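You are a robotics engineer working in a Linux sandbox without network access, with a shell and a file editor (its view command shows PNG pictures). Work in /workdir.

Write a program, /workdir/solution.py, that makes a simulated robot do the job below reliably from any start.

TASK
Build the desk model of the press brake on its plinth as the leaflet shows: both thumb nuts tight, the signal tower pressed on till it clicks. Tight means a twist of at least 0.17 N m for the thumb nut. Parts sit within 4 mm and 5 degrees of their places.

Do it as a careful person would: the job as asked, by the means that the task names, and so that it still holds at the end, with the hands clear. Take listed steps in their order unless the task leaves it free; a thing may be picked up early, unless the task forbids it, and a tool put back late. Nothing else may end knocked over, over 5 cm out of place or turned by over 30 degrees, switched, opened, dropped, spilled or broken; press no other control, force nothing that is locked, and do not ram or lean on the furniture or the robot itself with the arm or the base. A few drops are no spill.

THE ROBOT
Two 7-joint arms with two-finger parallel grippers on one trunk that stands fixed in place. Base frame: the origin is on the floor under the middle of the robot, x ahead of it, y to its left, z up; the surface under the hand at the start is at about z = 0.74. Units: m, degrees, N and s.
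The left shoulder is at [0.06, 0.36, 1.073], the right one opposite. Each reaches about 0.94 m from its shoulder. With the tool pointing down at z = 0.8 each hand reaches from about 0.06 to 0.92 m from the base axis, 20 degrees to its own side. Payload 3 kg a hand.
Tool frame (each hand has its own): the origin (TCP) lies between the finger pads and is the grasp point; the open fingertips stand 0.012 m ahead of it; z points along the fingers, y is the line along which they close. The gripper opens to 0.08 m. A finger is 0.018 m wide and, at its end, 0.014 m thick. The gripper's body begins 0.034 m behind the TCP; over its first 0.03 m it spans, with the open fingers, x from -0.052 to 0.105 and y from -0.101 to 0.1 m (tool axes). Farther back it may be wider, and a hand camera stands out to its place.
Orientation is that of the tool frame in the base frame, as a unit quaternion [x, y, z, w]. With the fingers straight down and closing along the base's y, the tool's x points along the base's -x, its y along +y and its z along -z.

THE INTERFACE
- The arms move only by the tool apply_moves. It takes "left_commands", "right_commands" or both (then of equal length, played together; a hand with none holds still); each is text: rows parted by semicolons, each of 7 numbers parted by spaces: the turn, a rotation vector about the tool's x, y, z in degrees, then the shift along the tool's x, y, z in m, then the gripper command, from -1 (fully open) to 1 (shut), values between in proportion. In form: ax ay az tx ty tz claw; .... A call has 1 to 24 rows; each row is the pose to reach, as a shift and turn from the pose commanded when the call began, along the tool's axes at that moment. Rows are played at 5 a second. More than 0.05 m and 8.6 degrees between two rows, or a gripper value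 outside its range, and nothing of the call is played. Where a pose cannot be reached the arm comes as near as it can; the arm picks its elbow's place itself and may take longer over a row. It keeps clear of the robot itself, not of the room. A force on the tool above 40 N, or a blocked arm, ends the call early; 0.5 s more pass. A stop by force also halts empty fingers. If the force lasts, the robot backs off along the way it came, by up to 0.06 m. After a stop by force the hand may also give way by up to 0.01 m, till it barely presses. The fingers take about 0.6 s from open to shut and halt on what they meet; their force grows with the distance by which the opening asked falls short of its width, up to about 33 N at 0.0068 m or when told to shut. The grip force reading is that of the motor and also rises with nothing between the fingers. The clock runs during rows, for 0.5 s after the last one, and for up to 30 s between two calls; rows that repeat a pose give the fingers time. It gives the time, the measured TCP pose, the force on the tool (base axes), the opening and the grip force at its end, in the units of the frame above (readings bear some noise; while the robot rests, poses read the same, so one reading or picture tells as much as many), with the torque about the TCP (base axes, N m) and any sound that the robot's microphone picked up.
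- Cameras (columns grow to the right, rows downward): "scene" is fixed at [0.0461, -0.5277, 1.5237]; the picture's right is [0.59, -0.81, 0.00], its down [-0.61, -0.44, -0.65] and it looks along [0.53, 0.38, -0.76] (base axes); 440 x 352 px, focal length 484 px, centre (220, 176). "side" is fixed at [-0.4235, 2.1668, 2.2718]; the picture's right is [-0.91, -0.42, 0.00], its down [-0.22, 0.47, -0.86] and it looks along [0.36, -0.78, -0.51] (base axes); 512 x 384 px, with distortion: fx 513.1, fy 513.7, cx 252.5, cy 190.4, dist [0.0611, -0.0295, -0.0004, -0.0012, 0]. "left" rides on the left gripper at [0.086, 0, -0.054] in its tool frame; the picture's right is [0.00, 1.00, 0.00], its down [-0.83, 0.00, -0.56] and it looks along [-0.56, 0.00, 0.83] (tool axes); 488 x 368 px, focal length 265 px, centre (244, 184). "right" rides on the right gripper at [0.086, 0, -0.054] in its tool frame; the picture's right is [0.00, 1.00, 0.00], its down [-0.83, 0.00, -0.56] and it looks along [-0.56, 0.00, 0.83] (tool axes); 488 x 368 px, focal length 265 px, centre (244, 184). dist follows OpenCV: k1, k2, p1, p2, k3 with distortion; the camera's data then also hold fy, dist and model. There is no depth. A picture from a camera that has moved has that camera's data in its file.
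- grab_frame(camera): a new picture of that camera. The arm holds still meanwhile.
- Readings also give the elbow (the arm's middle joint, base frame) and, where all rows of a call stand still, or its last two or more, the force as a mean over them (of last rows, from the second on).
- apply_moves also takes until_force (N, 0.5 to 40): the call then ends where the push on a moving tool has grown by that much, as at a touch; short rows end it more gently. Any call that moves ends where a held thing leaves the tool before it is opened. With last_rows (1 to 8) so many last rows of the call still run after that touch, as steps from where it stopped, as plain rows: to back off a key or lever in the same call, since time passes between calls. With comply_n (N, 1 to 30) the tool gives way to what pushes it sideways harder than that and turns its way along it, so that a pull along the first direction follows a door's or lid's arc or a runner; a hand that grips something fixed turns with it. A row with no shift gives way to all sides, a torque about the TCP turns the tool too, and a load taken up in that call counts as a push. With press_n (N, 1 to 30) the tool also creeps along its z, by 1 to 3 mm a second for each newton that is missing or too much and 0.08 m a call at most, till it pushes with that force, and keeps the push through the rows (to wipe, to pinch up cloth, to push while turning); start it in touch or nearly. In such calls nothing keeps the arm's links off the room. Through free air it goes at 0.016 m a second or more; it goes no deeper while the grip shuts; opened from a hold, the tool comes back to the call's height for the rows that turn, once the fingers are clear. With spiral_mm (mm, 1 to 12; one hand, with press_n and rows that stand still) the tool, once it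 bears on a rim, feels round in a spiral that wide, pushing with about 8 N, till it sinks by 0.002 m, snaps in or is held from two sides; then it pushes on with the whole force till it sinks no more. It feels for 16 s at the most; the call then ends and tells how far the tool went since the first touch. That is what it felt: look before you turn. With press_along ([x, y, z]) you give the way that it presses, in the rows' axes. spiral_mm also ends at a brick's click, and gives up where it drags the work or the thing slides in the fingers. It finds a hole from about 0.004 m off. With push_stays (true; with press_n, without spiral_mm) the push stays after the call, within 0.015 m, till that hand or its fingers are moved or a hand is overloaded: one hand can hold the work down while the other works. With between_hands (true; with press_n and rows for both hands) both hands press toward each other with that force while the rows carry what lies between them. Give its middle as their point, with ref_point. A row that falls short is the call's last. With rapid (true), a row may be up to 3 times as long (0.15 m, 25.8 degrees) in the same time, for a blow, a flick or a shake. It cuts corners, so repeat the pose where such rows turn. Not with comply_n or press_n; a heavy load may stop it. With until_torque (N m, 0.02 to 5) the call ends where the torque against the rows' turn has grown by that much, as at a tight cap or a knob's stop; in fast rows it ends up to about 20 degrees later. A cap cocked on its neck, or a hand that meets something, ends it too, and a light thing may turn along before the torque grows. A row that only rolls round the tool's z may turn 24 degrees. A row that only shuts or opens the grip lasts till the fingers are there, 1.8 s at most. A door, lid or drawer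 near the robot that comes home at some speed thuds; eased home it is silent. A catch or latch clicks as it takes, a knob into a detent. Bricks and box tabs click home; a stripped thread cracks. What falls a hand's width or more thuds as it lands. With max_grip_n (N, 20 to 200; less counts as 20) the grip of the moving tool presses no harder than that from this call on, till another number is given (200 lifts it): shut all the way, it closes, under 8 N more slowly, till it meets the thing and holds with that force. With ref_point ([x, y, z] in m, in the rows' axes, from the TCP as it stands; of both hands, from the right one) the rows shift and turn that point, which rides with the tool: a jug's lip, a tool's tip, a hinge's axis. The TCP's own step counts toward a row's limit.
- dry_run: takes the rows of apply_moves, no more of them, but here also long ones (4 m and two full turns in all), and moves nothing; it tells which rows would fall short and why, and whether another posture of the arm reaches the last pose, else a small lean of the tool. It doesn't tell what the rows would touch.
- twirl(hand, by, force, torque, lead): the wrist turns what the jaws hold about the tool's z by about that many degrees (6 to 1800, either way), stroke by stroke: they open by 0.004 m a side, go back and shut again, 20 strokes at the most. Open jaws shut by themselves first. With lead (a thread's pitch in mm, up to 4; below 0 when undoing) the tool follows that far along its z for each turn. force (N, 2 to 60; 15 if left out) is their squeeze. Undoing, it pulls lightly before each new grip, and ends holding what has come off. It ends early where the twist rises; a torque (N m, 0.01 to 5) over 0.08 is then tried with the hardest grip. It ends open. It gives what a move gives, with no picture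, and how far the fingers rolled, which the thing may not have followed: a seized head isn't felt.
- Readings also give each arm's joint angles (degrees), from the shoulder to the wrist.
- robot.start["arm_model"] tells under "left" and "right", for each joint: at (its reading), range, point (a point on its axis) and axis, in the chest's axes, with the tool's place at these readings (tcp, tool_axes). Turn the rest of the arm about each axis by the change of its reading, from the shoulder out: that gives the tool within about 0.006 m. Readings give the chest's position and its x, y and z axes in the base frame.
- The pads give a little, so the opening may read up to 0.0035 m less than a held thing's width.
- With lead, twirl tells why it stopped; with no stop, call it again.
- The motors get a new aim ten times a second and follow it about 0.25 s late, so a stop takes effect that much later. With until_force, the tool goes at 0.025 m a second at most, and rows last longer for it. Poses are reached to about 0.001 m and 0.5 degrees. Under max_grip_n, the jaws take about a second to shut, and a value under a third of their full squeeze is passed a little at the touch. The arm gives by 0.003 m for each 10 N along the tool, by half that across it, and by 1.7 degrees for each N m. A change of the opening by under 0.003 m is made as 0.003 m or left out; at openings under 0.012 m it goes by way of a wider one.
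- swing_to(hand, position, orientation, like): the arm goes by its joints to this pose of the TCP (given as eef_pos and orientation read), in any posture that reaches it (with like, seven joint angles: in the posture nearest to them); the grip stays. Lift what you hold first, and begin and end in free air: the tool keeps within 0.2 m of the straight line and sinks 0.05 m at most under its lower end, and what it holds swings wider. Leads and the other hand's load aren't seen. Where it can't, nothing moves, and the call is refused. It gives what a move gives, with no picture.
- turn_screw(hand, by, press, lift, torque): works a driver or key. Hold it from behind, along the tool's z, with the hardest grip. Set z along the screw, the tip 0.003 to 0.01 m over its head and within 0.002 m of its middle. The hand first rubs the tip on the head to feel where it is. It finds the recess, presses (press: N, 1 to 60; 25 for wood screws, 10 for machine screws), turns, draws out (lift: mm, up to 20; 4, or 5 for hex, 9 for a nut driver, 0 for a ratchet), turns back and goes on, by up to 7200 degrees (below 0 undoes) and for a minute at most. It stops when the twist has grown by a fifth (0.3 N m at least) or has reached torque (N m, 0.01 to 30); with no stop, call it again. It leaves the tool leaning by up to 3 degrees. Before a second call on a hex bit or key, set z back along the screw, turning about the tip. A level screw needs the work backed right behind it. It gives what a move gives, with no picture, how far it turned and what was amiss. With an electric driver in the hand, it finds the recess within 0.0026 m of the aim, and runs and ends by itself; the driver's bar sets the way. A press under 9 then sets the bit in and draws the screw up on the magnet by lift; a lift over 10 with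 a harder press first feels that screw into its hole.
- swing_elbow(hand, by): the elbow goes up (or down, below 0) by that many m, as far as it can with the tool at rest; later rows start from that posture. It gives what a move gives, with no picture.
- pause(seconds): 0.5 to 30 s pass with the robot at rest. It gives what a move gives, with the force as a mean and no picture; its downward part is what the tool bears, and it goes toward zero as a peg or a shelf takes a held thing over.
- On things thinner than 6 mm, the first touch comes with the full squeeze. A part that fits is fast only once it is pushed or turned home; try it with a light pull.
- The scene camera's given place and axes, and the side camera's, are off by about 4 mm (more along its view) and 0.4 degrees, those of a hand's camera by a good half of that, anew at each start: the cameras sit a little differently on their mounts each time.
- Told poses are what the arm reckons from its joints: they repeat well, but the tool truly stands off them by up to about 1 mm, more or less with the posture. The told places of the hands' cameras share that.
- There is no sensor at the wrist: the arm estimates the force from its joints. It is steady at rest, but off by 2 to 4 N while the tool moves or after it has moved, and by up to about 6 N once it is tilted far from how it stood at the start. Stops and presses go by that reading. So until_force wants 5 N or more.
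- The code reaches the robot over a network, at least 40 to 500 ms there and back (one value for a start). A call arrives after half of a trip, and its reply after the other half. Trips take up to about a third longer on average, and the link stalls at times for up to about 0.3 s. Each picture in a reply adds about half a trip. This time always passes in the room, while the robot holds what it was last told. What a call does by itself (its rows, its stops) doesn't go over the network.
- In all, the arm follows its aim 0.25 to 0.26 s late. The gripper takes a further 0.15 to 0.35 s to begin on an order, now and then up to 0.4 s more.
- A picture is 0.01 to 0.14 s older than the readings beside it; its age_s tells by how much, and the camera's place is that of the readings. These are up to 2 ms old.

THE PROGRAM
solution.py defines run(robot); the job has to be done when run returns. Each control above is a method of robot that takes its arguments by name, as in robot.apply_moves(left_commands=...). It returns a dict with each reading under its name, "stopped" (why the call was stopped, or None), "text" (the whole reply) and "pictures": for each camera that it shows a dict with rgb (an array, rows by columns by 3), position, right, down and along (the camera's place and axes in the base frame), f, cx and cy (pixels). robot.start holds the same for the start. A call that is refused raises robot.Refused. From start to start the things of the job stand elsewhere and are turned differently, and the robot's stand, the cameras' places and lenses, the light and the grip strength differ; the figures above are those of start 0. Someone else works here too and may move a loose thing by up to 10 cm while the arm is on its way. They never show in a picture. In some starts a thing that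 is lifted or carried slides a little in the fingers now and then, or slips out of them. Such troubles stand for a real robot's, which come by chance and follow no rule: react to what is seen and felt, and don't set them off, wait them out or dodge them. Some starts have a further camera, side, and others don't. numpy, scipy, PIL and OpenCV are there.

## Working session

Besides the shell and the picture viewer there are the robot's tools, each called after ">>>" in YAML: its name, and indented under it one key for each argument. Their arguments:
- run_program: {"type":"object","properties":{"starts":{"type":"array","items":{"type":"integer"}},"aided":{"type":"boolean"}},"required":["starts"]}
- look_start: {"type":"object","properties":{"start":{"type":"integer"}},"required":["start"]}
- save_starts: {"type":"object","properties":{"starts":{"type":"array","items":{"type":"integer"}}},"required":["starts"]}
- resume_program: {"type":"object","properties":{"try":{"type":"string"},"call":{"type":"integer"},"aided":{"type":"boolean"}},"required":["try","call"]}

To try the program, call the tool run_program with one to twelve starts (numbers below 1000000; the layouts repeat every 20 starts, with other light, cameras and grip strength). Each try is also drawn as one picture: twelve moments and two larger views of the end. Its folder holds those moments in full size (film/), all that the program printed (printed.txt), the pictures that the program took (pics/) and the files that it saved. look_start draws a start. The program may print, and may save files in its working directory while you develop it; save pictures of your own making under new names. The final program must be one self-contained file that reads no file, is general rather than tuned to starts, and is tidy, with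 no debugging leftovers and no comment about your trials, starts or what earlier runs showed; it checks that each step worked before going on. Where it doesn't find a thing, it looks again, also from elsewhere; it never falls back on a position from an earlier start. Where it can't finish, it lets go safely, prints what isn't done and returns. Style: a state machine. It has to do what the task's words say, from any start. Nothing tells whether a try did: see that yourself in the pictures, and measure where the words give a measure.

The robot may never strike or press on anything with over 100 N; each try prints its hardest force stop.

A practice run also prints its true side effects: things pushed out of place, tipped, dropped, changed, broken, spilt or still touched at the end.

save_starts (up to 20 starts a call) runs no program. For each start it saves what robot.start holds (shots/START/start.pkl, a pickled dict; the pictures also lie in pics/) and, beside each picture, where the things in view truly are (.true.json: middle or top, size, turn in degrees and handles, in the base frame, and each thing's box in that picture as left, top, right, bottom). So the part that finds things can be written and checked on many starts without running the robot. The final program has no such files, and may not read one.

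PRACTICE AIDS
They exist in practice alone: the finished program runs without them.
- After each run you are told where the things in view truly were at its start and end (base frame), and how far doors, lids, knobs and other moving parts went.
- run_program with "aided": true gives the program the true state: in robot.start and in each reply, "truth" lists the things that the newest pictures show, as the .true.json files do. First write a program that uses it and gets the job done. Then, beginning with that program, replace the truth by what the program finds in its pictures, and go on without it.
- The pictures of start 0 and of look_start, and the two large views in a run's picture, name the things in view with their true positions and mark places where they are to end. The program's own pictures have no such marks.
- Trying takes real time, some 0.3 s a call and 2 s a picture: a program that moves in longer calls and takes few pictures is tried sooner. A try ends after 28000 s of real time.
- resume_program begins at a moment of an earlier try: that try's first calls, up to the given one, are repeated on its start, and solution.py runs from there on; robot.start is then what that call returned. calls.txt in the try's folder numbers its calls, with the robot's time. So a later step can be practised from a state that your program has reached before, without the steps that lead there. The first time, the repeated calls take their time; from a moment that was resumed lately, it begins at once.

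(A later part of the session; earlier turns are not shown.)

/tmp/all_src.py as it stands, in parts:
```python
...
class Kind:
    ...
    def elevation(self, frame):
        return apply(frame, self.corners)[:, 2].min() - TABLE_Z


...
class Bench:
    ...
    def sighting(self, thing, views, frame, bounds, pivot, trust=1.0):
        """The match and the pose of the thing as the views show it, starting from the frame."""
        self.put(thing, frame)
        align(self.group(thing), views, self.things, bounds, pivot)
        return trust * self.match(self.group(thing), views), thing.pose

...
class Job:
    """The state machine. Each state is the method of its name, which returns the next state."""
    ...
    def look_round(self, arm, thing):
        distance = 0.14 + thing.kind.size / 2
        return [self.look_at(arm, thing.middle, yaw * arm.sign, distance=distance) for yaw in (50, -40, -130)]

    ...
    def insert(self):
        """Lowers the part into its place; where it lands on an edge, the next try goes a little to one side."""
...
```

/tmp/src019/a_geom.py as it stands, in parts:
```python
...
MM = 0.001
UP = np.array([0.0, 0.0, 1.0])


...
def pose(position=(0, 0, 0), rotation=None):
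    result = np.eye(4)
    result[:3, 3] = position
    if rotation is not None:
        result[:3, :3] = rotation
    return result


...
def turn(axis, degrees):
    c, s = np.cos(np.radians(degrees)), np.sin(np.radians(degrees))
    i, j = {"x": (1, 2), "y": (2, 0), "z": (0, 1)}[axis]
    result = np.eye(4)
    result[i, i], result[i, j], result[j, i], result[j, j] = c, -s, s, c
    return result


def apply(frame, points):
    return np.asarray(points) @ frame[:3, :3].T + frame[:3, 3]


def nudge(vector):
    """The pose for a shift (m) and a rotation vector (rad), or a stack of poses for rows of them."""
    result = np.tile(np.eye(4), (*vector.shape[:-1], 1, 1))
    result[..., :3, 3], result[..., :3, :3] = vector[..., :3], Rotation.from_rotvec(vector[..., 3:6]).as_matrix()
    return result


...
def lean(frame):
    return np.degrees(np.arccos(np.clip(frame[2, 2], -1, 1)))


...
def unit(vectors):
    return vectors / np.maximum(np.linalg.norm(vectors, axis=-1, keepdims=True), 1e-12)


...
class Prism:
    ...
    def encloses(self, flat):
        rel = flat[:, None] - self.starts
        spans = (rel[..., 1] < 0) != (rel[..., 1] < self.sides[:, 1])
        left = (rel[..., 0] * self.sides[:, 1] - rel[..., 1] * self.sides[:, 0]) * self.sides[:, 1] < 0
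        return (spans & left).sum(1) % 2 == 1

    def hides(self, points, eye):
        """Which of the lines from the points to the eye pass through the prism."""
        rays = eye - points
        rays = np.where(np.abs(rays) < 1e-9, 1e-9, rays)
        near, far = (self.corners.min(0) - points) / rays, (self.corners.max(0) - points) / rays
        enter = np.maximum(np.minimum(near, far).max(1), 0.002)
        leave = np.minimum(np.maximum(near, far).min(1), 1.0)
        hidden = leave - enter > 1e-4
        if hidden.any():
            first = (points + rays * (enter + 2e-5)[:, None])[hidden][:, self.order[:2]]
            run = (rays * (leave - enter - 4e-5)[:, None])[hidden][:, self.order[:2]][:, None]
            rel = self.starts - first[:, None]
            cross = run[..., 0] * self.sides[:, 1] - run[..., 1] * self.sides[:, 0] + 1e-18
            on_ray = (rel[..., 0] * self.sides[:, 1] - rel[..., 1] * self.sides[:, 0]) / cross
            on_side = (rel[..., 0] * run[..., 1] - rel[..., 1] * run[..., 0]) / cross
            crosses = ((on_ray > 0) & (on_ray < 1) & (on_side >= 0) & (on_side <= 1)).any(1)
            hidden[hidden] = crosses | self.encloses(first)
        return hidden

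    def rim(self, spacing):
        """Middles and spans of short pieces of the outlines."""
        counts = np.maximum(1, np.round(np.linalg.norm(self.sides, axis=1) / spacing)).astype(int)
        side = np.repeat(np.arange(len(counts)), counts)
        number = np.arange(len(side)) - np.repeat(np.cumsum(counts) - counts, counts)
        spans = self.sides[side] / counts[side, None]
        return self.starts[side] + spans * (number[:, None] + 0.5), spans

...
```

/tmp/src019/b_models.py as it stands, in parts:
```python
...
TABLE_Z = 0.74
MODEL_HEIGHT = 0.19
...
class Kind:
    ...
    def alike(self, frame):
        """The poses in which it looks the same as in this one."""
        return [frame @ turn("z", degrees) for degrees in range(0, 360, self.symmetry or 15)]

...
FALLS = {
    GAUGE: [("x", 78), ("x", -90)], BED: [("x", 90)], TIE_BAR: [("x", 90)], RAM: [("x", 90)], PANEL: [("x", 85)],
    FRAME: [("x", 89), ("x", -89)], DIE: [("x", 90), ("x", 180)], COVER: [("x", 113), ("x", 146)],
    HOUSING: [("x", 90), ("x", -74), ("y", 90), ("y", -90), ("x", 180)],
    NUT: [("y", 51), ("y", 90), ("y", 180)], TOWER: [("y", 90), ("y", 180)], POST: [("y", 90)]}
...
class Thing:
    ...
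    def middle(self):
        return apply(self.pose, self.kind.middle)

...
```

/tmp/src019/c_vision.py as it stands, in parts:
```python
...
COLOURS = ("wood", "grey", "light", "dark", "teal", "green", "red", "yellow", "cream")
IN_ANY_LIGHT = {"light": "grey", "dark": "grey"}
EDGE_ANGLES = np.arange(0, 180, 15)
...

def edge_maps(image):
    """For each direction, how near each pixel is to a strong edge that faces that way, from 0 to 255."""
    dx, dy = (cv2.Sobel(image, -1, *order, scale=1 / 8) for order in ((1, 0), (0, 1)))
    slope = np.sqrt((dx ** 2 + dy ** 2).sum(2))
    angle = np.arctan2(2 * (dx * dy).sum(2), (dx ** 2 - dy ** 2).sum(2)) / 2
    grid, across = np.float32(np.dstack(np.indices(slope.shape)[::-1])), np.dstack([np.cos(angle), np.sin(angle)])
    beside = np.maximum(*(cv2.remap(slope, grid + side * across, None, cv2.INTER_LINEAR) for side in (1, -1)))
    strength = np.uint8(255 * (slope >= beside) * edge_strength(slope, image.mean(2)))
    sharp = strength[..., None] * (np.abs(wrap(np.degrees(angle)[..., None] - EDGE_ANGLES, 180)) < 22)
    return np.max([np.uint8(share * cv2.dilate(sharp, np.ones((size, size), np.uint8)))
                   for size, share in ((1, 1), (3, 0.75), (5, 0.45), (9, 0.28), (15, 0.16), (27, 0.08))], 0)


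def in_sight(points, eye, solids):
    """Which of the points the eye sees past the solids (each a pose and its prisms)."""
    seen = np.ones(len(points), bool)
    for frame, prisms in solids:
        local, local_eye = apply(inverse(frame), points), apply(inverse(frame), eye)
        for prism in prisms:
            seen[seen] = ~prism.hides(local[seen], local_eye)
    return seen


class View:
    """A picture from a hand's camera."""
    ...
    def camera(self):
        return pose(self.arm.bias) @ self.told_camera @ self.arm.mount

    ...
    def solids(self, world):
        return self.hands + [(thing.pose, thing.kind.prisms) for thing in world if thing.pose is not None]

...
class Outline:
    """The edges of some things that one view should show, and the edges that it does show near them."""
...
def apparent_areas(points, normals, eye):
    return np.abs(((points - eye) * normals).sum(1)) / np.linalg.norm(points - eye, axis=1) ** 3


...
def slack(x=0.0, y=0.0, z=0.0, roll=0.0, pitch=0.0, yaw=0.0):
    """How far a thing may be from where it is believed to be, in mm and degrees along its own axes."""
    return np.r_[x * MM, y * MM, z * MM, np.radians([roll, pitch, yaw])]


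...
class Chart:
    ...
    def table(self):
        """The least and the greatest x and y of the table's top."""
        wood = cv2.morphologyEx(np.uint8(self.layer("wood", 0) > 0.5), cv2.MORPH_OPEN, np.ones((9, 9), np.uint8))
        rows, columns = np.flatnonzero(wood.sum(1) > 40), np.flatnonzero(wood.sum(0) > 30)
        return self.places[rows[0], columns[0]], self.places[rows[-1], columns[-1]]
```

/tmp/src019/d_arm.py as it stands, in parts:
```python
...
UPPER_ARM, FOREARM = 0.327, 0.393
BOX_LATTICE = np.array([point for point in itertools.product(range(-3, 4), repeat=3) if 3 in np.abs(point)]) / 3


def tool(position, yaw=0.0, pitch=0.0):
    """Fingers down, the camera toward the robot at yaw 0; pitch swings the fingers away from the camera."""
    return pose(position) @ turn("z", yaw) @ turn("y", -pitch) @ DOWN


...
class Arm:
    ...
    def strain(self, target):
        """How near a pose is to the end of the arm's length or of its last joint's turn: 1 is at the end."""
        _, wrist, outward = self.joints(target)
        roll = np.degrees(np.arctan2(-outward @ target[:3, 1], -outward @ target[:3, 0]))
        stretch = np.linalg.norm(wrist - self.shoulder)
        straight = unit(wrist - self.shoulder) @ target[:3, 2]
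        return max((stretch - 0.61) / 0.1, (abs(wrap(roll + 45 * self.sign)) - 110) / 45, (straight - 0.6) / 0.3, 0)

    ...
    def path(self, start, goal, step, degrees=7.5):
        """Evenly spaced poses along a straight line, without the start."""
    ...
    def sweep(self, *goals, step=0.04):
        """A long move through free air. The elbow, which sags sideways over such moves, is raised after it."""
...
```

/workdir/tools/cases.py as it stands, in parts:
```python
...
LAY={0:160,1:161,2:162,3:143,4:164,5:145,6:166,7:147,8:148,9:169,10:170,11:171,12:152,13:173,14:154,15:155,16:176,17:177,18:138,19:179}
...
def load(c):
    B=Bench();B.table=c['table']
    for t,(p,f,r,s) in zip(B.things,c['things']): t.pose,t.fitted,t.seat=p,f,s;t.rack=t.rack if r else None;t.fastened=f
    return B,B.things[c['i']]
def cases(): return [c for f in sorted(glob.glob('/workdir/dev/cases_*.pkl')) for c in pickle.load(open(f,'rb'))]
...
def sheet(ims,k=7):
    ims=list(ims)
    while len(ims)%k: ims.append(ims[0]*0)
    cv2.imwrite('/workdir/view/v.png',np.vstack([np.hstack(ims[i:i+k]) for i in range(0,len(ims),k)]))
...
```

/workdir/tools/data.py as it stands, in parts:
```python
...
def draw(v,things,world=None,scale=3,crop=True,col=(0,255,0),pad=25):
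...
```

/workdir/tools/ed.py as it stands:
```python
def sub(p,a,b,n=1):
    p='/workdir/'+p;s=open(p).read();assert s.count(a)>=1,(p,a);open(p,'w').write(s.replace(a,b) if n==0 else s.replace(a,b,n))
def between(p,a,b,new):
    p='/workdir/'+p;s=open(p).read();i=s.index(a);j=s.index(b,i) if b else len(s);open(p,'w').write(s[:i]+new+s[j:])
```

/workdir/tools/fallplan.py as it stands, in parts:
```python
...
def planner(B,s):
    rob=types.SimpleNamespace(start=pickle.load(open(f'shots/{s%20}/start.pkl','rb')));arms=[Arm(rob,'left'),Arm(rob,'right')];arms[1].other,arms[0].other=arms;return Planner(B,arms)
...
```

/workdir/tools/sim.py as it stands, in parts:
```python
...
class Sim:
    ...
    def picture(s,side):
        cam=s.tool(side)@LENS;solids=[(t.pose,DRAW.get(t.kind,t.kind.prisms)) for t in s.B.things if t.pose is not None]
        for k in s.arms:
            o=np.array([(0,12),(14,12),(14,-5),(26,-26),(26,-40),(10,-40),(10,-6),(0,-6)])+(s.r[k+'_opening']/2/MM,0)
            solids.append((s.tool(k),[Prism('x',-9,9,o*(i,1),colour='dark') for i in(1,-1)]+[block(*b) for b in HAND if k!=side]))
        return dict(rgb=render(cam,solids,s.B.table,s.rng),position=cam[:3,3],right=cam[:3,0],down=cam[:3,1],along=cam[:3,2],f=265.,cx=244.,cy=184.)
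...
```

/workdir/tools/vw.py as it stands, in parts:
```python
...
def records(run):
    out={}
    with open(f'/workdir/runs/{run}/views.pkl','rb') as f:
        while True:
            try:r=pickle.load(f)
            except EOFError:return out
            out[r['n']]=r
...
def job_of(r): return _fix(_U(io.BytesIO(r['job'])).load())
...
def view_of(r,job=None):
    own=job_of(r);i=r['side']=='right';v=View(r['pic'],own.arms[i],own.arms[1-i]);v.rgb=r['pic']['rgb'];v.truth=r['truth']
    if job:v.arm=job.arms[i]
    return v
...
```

View /workdir/view/v.png

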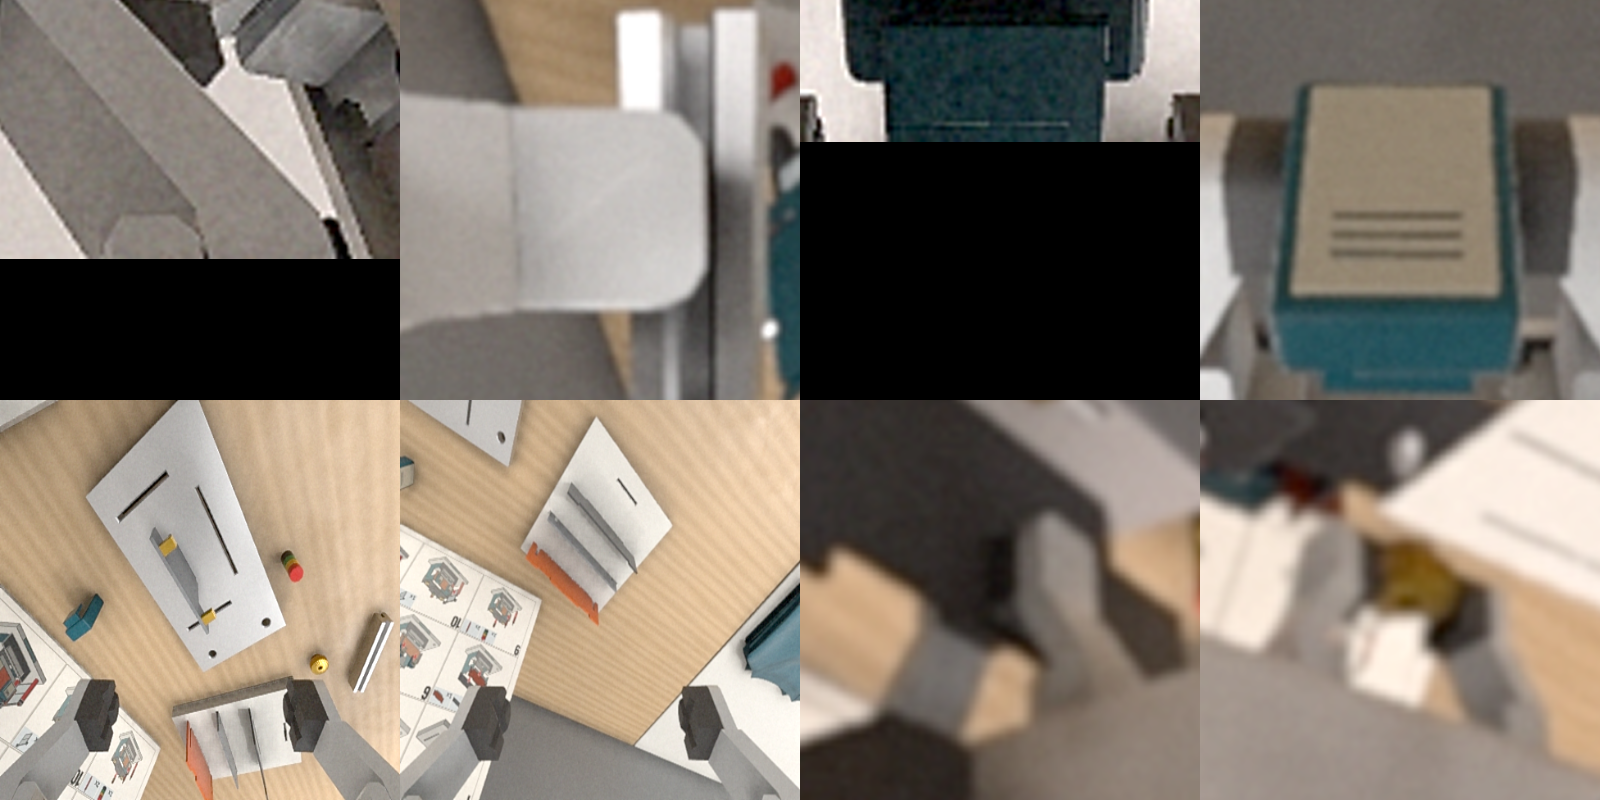

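```bash
cd /workdir && python - <<'E'
import sys;sys.path.insert(0,'tools')
from ed import *
between('src/a_geom.py','    def hides(self','    def rim(self','''    def meets(self, starts, ends):
        """The share of its length at which each line first enters the prism; infinite if it doesn't."""
        rays = np.where(np.abs(ends - starts) < 1e-9, 1e-9, ends - starts)
        near, far = (self.corners.min(0) - starts) / rays, (self.corners.max(0) - starts) / rays
        enter = np.maximum(np.minimum(near, far).max(1), 0.002) + 2e-5
        length = np.minimum(np.maximum(near, far).min(1), 1.0) - 2e-5 - enter
        shares, close = np.full(len(rays), np.inf), length > 6e-5
        if close.any():
            first = (starts + rays * enter[:, None])[close][:, self.order[:2]]
            run = (rays * length[:, None])[close][:, self.order[:2]][:, None]
            rel = self.starts - first[:, None]
            cross = run[..., 0] * self.sides[:, 1] - run[..., 1] * self.sides[:, 0] + 1e-18
            on_ray = (rel[..., 0] * self.sides[:, 1] - rel[..., 1] * self.sides[:, 0]) / cross
            on_side = (rel[..., 0] * run[..., 1] - rel[..., 1] * run[..., 0]) / cross
            crossing = np.where((on_ray > 0) & (on_ray < 1) & (on_side >= 0) & (on_side <= 1), on_ray, np.inf).min(1)
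            shares[close] = enter[close] + length[close] * np.where(self.encloses(first), 0, crossing)
        return shares

''')
sub('src/c_vision.py',"seen[seen] = ~prism.hides(local[seen], local_eye)","seen[seen] = np.isinf(prism.meets(local[seen], local_eye))")
L="BOX_LATTICE = np.array([point for point in itertools.product(range(-3, 4), repeat=3) if 3 in np.abs(point)]) / 3\n"
sub('src/d_arm.py',L,'');sub('src/a_geom.py',"UP = np.array([0.0, 0.0, 1.0])\n","UP = np.array([0.0, 0.0, 1.0])\n"+L)
sub('src/c_vision.py',"def edge_maps(image):","def edge_maps(image, weights=1.0):")
sub('src/c_vision.py',"np.uint8(255 * (slope >= beside)","np.uint8(255 * weights * (slope >= beside)")
sub('src/b_models.py','HOUSING: [("x", 90), ("x", -74),','HOUSING: [("x", 90), ("x", -82),')
open('src/c_wayward.py','w').write('''# ---------------------------------------------------------------- finding a part however it lies

def spread_evenly(weights, count):
    """Indices of so many items, each drawn as often as suits its weight."""
    return np.searchsorted(np.cumsum(weights), (np.arange(count) + 0.5) / count * weights.sum())


class Aspects:
    """Samples of the edges and of the surface that a kind of thing shows in each direction, from its middle."""

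    DIRECTIONS = unit(BOX_LATTICE)

    def __init__(self, kind):
        colours = np.array([COLOURS.index(IN_ANY_LIGHT.get(colour, colour)) for colour in kind.colours])
        alone, samples = [(np.eye(4), kind.prisms)], []
        for direction in self.DIRECTIONS:
            eye = kind.middle + 0.25 * direction
            points, spans = map(np.vstack, zip(*(prism.edges(eye, kind.size / 30) for prism in kind.prisms)))
            lengths = np.linalg.norm(np.cross(spans, direction), axis=1) * in_sight(points, eye, alone)
            edges = spread_evenly(lengths, 48)
            patches = spread_evenly(apparent_areas(kind.patches, kind.normals, eye) * in_sight(kind.patches, eye, alone), 32)
            samples.append((points[edges] - kind.middle, spans[edges], lengths.sum(),
                            kind.patches[patches] - kind.middle, colours[patches]))
        self.points, self.spans, self.lengths, self.patches, self.colours = map(np.array, zip(*samples))


class Novelty:
    """What a view shows that the known things don't explain."""

    def __init__(self, view, world):
        self.view = view
        brightness = np.log(view.image[::2, ::2].mean(2) + 3)
        flat = (2 * np.indices(brightness.shape)[::-1].reshape(2, -1).T - view.centre) / view.focal
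        eye, ends = view.camera[:3, 3], apply(view.camera, np.c_[flat, np.ones(len(flat))])
        colours = view.colours[::2, ::2]
        self.depth = ((eye[2] - TABLE_Z) / np.maximum(eye[2] - ends[:, 2], 0.01)).reshape(brightness.shape)
        self.new = ~colours[..., COLOURS.index("wood")]
        for frame, prisms in view.solids(world):
            for prism in prisms:
                depth = prism.meets(apply(inverse(frame), eye), apply(inverse(frame), ends)).reshape(brightness.shape)
                nearer = depth < self.depth
                self.depth[nearer] = depth[nearer]
                self.new[nearer] = ~colours[nearer, COLOURS.index(IN_ANY_LIGHT.get(prism.colour, prism.colour or "grey"))]
                if prism.colour == "light" and nearer.any():
                    self.new[nearer] |= np.abs(brightness[nearer] - np.percentile(brightness[nearer], 70)) > 0.15
        known = np.zeros(view.image.shape[:2], np.uint8)
        columns, rows = Outline([thing for thing in world if thing.pose is not None], view, world).pixels.round().T
        known[rows.astype(int), columns.astype(int)] = 1
        self.edges = edge_maps(view.image, 1 - 0.7 * cv2.dilate(known, np.ones((7, 7), np.uint8)))

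    def locate(self, local):
        """The rows and columns of points in the camera's frame, and whether each could be seen there."""
        pixels = (self.view.pixels(local) + 0.5).astype(int)
        columns, rows = (np.clip(pixels[..., axis], 0, self.edges.shape[1 - axis] - 1) for axis in (0, 1))
        inside = (columns == pixels[..., 0]) & (rows == pixels[..., 1])
        return rows, columns, inside & (local[..., 2] < self.depth[rows // 2, columns // 2] + 3 * MM)

    def paint(self, local, colours):
        """Whether each point could be seen, and how well the picture bears out something new of its colour there."""
        rows, columns, seen = self.locate(local)
        return seen, seen * self.view.colours[rows, columns, colours] * (0.6 + 0.4 * self.new[rows // 2, columns // 2])

    def evidence(self, aspects, frames):
        """For each pose of a thing's middle: the edges due and found, and the surface due and found."""
        local = inverse(self.view.camera) @ frames
        turns, shifts = local[:, :3, :3].transpose(0, 2, 1), local[:, None, :3, 3]
        side = ((turns * shifts).sum(2) @ aspects.DIRECTIONS.T).argmin(1)
        points, spans = aspects.points[side] @ turns + shifts, aspects.spans[side] @ turns
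        along = spans[..., :2] * points[..., 2:] - points[..., :2] * spans[..., 2:]
        layers = np.round(np.degrees(np.arctan2(-along[..., 0], along[..., 1])) / EDGE_ANGLES[1]).astype(int)
        rows, columns, seen = self.locate(points)
        counts = [seen, seen * self.edges[rows, columns, layers % len(EDGE_ANGLES)] / 255,
                  *self.paint(aspects.patches[side] @ turns + shifts, aspects.colours[side])]
        return np.array([count.mean(1) for count in counts]) * aspects.lengths[side]


class Hunt:
    """The search for a part in any pose: many guesses, of which the better ones are varied again and again."""

    def __init__(self, kind, views, world):
        self.kind, self.aspects = kind, Aspects(kind)
        self.novelties = [Novelty(view, world) for view in views]
        self.dice = np.random.default_rng(0)

    def merits(self, frames):
        edges_due, edges, paint_due, paint = sum(novelty.evidence(self.aspects, frames) for novelty in self.novelties)
        return (edges + 0.03 * edges_due) / np.sqrt(edges_due + 1e-3) * (paint / (paint_due + 0.1 * edges_due + 1e-3)) ** 2

    def guesses(self, area, count=24000):
        """Poses of the middle where its colours show, half of them near an attitude in which it can rest."""
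        kind, dice = self.kind, self.dice
        spots = np.c_[dice.uniform(*area, (10 * count, 2)), TABLE_Z + MODEL_HEIGHT * dice.random(10 * count) ** 2]
        colours = [colour for colour, share in Counter(self.aspects.colours.flat).items()
                   if share > 0.1 * self.aspects.colours.size]
        seen = votes = 0
        for novelty in self.novelties:
            due, found = novelty.paint(apply(inverse(novelty.view.camera), spots)[:, None], colours)
            seen, votes = seen + due[:, 0], votes + found.max(1)
        attitudes = np.array([np.eye(4)] + [turn(*fall) for fall in FALLS[kind]])
        turns = np.zeros((2, count, 6))
        turns[0, :, 5] = dice.uniform(-np.pi, np.pi, count)
        turns[1, :, 3:] = dice.normal(size=(count, 3)) * dice.choice((0.1, 0.3, 0.6, 1.5), (count, 1))
        frames = nudge(turns[0]) @ nudge(turns[1]) @ dice.choice(attitudes, count)
        frames[:, :3, 3] = spots[spread_evenly((votes / (seen + 0.5)) ** 10, count)]
        return frames

    def likeliest(self, area):
        """The few likeliest poses of the part within an area of the table."""
        dice, herd = self.dice, self.guesses(area)
        merits = np.concatenate([self.merits(some) for some in np.array_split(herd, 12)])
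        flips = np.array([np.eye(4)] * 12 + [turn(axis, 180) for axis in "xyz"])
        for size, stride in zip(np.geomspace(1500, 12, 60).astype(int), np.geomspace(0.22, 0.03, 60)):
            fittest = np.argsort(-merits)[:size]
            herd, merits, brood = herd[fittest], merits[fittest], max(1, 1200 // size)
            steps = dice.normal(size=(size * brood, 6)) * dice.uniform(0, 1.4 * stride, (size * brood, 1))
            young = np.repeat(herd, brood, 0) @ nudge(steps * np.repeat((self.kind.size / 3, 1), 3))
            young = young @ dice.choice(flips, len(young))
            young_merits = self.merits(young)
            best = young_merits.reshape(size, brood).argmax(1) + brood * np.arange(size)
            better = young_merits[best] > merits
            herd[better], merits[better] = young[best[better]], young_merits[best[better]]
        return herd[np.argsort(-merits)[:4]] @ pose(-self.kind.middle)
''')
E
cat > tools/hunt.py <<'E'
"""the search on rendered falls: hunt.py SLICE"""
import sys;sys.path[:0]=['/workdir/tools']
from cases import *
def err(k,A,B): return min(np.linalg.norm(apply(a-B,k.corners),axis=1).max() for a in k.alike(A))*1e3
def setup(c):
    r=Sim(LAY[c['lay']]);r.B,true=load(c);j=Job(r);B,part=load(c);j.bench=j.planner.bench=B;part.pose=c['believed']
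    for a in j.arms:a.sweep(a.rest)
    return r,j,B,part,true
def shots(n,c):
    r,j,B,part,true=setup(c);f=f'/tmp/shot{n}.pkl';spot=part.middle;arm=min(j.arms,key=lambda arm:arm.strain(tool(spot))-arm.sign*spot[1])
    if not os.path.exists(f):
        out=[]
        def look(): out.append((dict(r.r),r.picture(arm.side)))
        arm.look=look;j.look_round(arm,part);pickle.dump(out,open(f,'wb'))
    V=[]
    for arm.reply,pic in pickle.load(open(f,'rb')): V.append(View(pic,arm,arm.other));V[-1].rgb=pic['rgb']
    return B,part,true,V
if __name__=='__main__':
    C=cases()
    for n in eval(sys.argv[1]):
        B,part,true,V=shots(n,C[n]);t=time.time();k=part.kind;m=part.middle[:2];part.pose=None
        H=Hunt(k,V,B.things);F=H.likeliest((m-.2,m+.2));ms=H.merits(np.array([F[0],true.pose])@pose(k.middle))
        sc,P=max((B.sighting(part,V,f,slack(2,2,2,3,3,3),f@pose(k.middle)) for f in F),key=itemgetter(0))
        e=err(k,P,true.pose);print('BAD' if e>4 else 'ok',n,k.name,'lean %.0f raw %.1f err %.1f match %.2f'%(lean(true.pose),err(k,F[0],true.pose),e,sc),ms,'%.1fs'%(time.time()-t),flush=True)
E
timeout 500 python tools/hunt.py "range(0,120,4)" > /tmp/h0 2>&1 & timeout 500 python tools/hunt.py "range(1,120,4)" > /tmp/h1 2>&1; wait; cat /tmp/h0 /tmp/h1 | grep -c ^ok; grep -hv ^ok /tmp/h0 /tmp/h1 | tail -30; head -5 /tmp/h0
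```

```text
58
BAD 72 side frame lean 21 raw 244.8 err 238.6 match 0.34 [0.36 0.42] 3.9s
BAD 76 drive housing lean 74 raw 50.1 err 50.0 match 0.59 [0.48 0.4 ] 4.1s
ok 0 back gauge lean 90 raw 0.7 err 0.3 match 0.80 [0.67 0.64] 3.7s
ok 4 side frame lean 90 raw 1.0 err 1.2 match 0.81 [1.14 1.11] 3.6s
ok 8 drive housing lean 90 raw 0.6 err 0.2 match 0.84 [0.64 0.59] 3.6s
ok 12 thumb nut lean 180 raw 0.7 err 0.5 match 0.79 [0.49 0.48] 3.4s
ok 16 fence panel lean 85 raw 1.1 err 0.3 match 0.79 [1.14 1.05] 4.0s
```

```bash
cd /workdir && cat > tools/realhunt.py <<'E'
"""the search on recorded views: realhunt.py RUNGLOB ..."""
import sys;sys.path[:0]=['/workdir/tools']
from hunt import *
def groups(run):
    R=records(run);G={}
    for n,r in R.items():
        if r['state']=='search':
            j=job_of(r)
            if j.sought in j.bench.parts: G.setdefault((j.bench.things.index(j.sought),sum(j.tries.values())),[]).append(r)
    return G.values()
if __name__=='__main__':
  ims=[]
  for run in [os.path.basename(d) for a in sys.argv[1:] for d in sorted(glob.glob(f'runs/{a}*'))]:
    for g in groups(run):
        if len(g)<3: continue
        j=job_of(g[0]);B,part=j.bench,j.sought;V=[view_of(r,j) for r in g];t=time.time();k=part.kind
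        area=B.table if part.pose is None else (part.middle[:2]-.2,part.middle[:2]+.2);part.pose=None
        H=Hunt(k,V,B.things);F=H.likeliest(area)
        sc,part.pose=max((B.sighting(part,V,f,slack(2,2,2,3,3,3),f@pose(k.middle)) for f in F),key=itemgetter(0))
        T=[u for r in g for u in r['truth'] or [] if u['name'].endswith(k.name)];u=min(T,key=lambda u:np.linalg.norm(u['centre']-part.middle),default=None)
        print(run[-3:],g[0]['n'],len(V),k.name,'match %.2f merit %.2f lean %.0f elev %.1f'%(sc,H.merits(part.pose[None]@pose(k.middle))[0],lean(part.pose),k.elevation(part.pose)*1e3),u and ((u['centre']-part.middle)*1e3,u['tilt']),'%.0fs'%(time.time()-t),flush=True)
E
timeout 560 python tools/realhunt.py 018_start125 019_start143  > /tmp/h0 2>&1 & timeout 560 python tools/realhunt.py 018_start139 019_start152 017_start128 017_start138 > /tmp/h1 2>&1; wait; cat /tmp/h0 /tmp/h1 | sed 's/array//'
```

```text
125 20 3 die match 0.68 merit 0.47 lean 92 elev 0.2 (([-0.83,  0.49, -0.6 ]), 90) 3s
125 29 3 drive housing match 0.54 merit 0.44 lean 93 elev -1.3 (([ -7.75, -55.62,   9.79]), 0) 3s
125 32 3 drive housing match 0.59 merit 0.44 lean 91 elev -0.5 (([ -8.13, -56.03,   9.7 ]), 0) 3s
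125 41 3 drive housing match 0.45 merit 0.29 lean 111 elev -5.2 (([36.1 , 18.24,  9.03]), 0) 3s
125 44 3 drive housing match 0.42 merit 0.31 lean 72 elev -1.2 (([36.16, 18.02, 10.81]), 0) 3s
125 53 3 thumb nut match 0.74 merit 0.37 lean 91 elev 0.6 (([-37.46,  -5.06,  -5.52]), 0) 3s
125 57 3 thumb nut match 0.78 merit 0.43 lean 180 elev 1.2 (([  9.8 , -12.12,  -1.01]), 0) 3s
125 66 3 signal tower match 0.69 merit 0.31 lean 90 elev -0.0 (([   0.04, -101.06,    8.13]), 0) 4s
125 69 3 signal tower match 0.66 merit 0.39 lean 90 elev 0.5 (([  -0.25, -101.54,    7.62]), 0) 4s
143 60 3 ram match 0.82 merit 0.83 lean 62 elev 14.6 (([-0.06, -0.65,  0.09]), 63) 4s
143 63 3 ram match 0.83 merit 0.89 lean 63 elev 14.5 (([ 0.1 , -0.52,  0.35]), 63) 4s
143 75 3 ram match 0.84 merit 1.05 lean 63 elev 14.6 (([ 0.  , -0.49,  0.26]), 63) 4s
139 20 3 die match 0.72 merit 0.24 lean 155 elev 1.6 (([236.  , 131.64, -12.13]), 0) 3s
139 24 3 drive housing match 0.69 merit 0.47 lean 90 elev -1.0 (([-0.46,  0.43,  1.  ]), 90) 3s
139 33 3 drive housing match 0.56 merit 0.28 lean 90 elev -0.2 (([-1.12, -0.05, -0.63]), 90) 3s
139 36 3 drive housing match 0.66 merit 0.44 lean 90 elev -0.5 (([-0.75, -0.49, -0.18]), 90) 3s
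139 40 3 thumb nut match 0.66 merit 0.29 lean 89 elev 0.3 (([-0.39,  0.52, -0.17]), 90) 3s
139 43 3 thumb nut match 0.66 merit 0.29 lean 89 elev -0.0 (([-0.55,  0.41,  0.17]), 90) 3s
139 47 3 thumb nut match 0.71 merit 0.37 lean 2 elev -0.3 (([-0.83,  0.42,  0.28]), 0) 3s
139 51 3 signal tower match 0.76 merit 0.43 lean 90 elev -0.3 None 4s
139 55 3 signal tower match 0.69 merit 0.44 lean 90 elev -0.4 None 4s
152 59 3 drive housing match 0.65 merit 0.32 lean 2 elev -0.4 (([-0.08,  0.52,  0.01]), 0) 4s
152 62 3 drive housing match 0.63 merit 0.34 lean 1 elev -0.1 (([ 0.07, -0.23, -0.07]), 0) 4s
128 31 26 bed match 0.23 merit 0.66 lean 77 elev -14.2 (([  26.36, -374.81,   37.25]), 0) 23s
138 51 10 ram match 0.49 merit 0.67 lean 6 elev 3.3 (([-4.49,  1.07, -0.44]), 2) 9s
138 62 10 ram match 0.60 merit 0.60 lean 2 elev 3.1 (([-0.5 ,  0.52, -0.22]), 2) 9s
```

```bash
cd /workdir && cat > tools/hv.py <<'E'
"""overlay of the search: hv.py RUN:FIRSTVIEW or CASE ..."""
import sys;sys.path[:0]=['/workdir/tools']
from realhunt import *
rows=[]
for a in sys.argv[1:]:
    if ':' in a:
        run,n=a.split(':');g=[g for g in groups(run) if g[0]['n']==int(n)][0];j=job_of(g[0]);B,part=j.bench,j.sought;V=[view_of(r,j) for r in g]
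    else: B,part,true,V=shots(int(a),cases()[int(a)])
    k=part.kind;area=B.table if part.pose is None else (part.middle[:2]-.2,part.middle[:2]+.2);part.pose=None
    H=Hunt(k,V,B.things);F=H.likeliest(area);S=[B.sighting(part,V,f,slack(2,2,2,3,3,3),f@pose(k.middle)) for f in F];print(a,[(round(float(s),2),round(lean(p))) for s,p in S]);part.pose=max(S,key=itemgetter(0))[1]
    for v in V[:3]:
        im=draw(v,[part],B.things,scale=3,pad=70);f=260/max(im.shape);im=cv2.resize(im,None,fx=f,fy=f,interpolation=cv2.INTER_AREA)[:260,:260];rows.append(np.pad(im,((0,260-im.shape[0]),(0,260-im.shape[1]),(0,0))))
sheet(rows,6)
E
python tools/hv.py 018_start125:41 018_start125:44 018_start139:20 018_start139:33 72 76; grep "search die" runs/018_start139/log.txt | cut -c1-200
```

```text
018_start125:41 [(0.45, 111), (0.45, 111), (0.43, 109), (0.42, 107)]
018_start125:44 [(0.42, 72), (0.41, 71), (0.38, 72), (0.39, 72)]
018_start139:20 [(0.7, 155), (0.72, 155), (0.5, 150), (0.46, 28)]
018_start139:33 [(0.56, 90), (0.54, 89), (0.54, 89), (0.55, 89)]
72 [(0.22, 163), (0.18, 159), (0.29, 177), (0.34, 173)]
76 [(0.59, 107), (0.59, 107), (0.59, 107), (0.59, 107)]
     search die (array([0.4 , 0.23, 0.75]), 113, array([0., 0., 1.]), np.float64(0.59), 'truth-est [0.45 0.51 0.  ] yaw 0 tilt 0') 0.7s
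     search die (array([0.45, 0.24, 0.75]), 136, array([0., 0., 1.]), np.float64(0.5), 'truth-est [ 0.22 -0.33  0.  ] yaw -0 tilt 0') 5.4s
```

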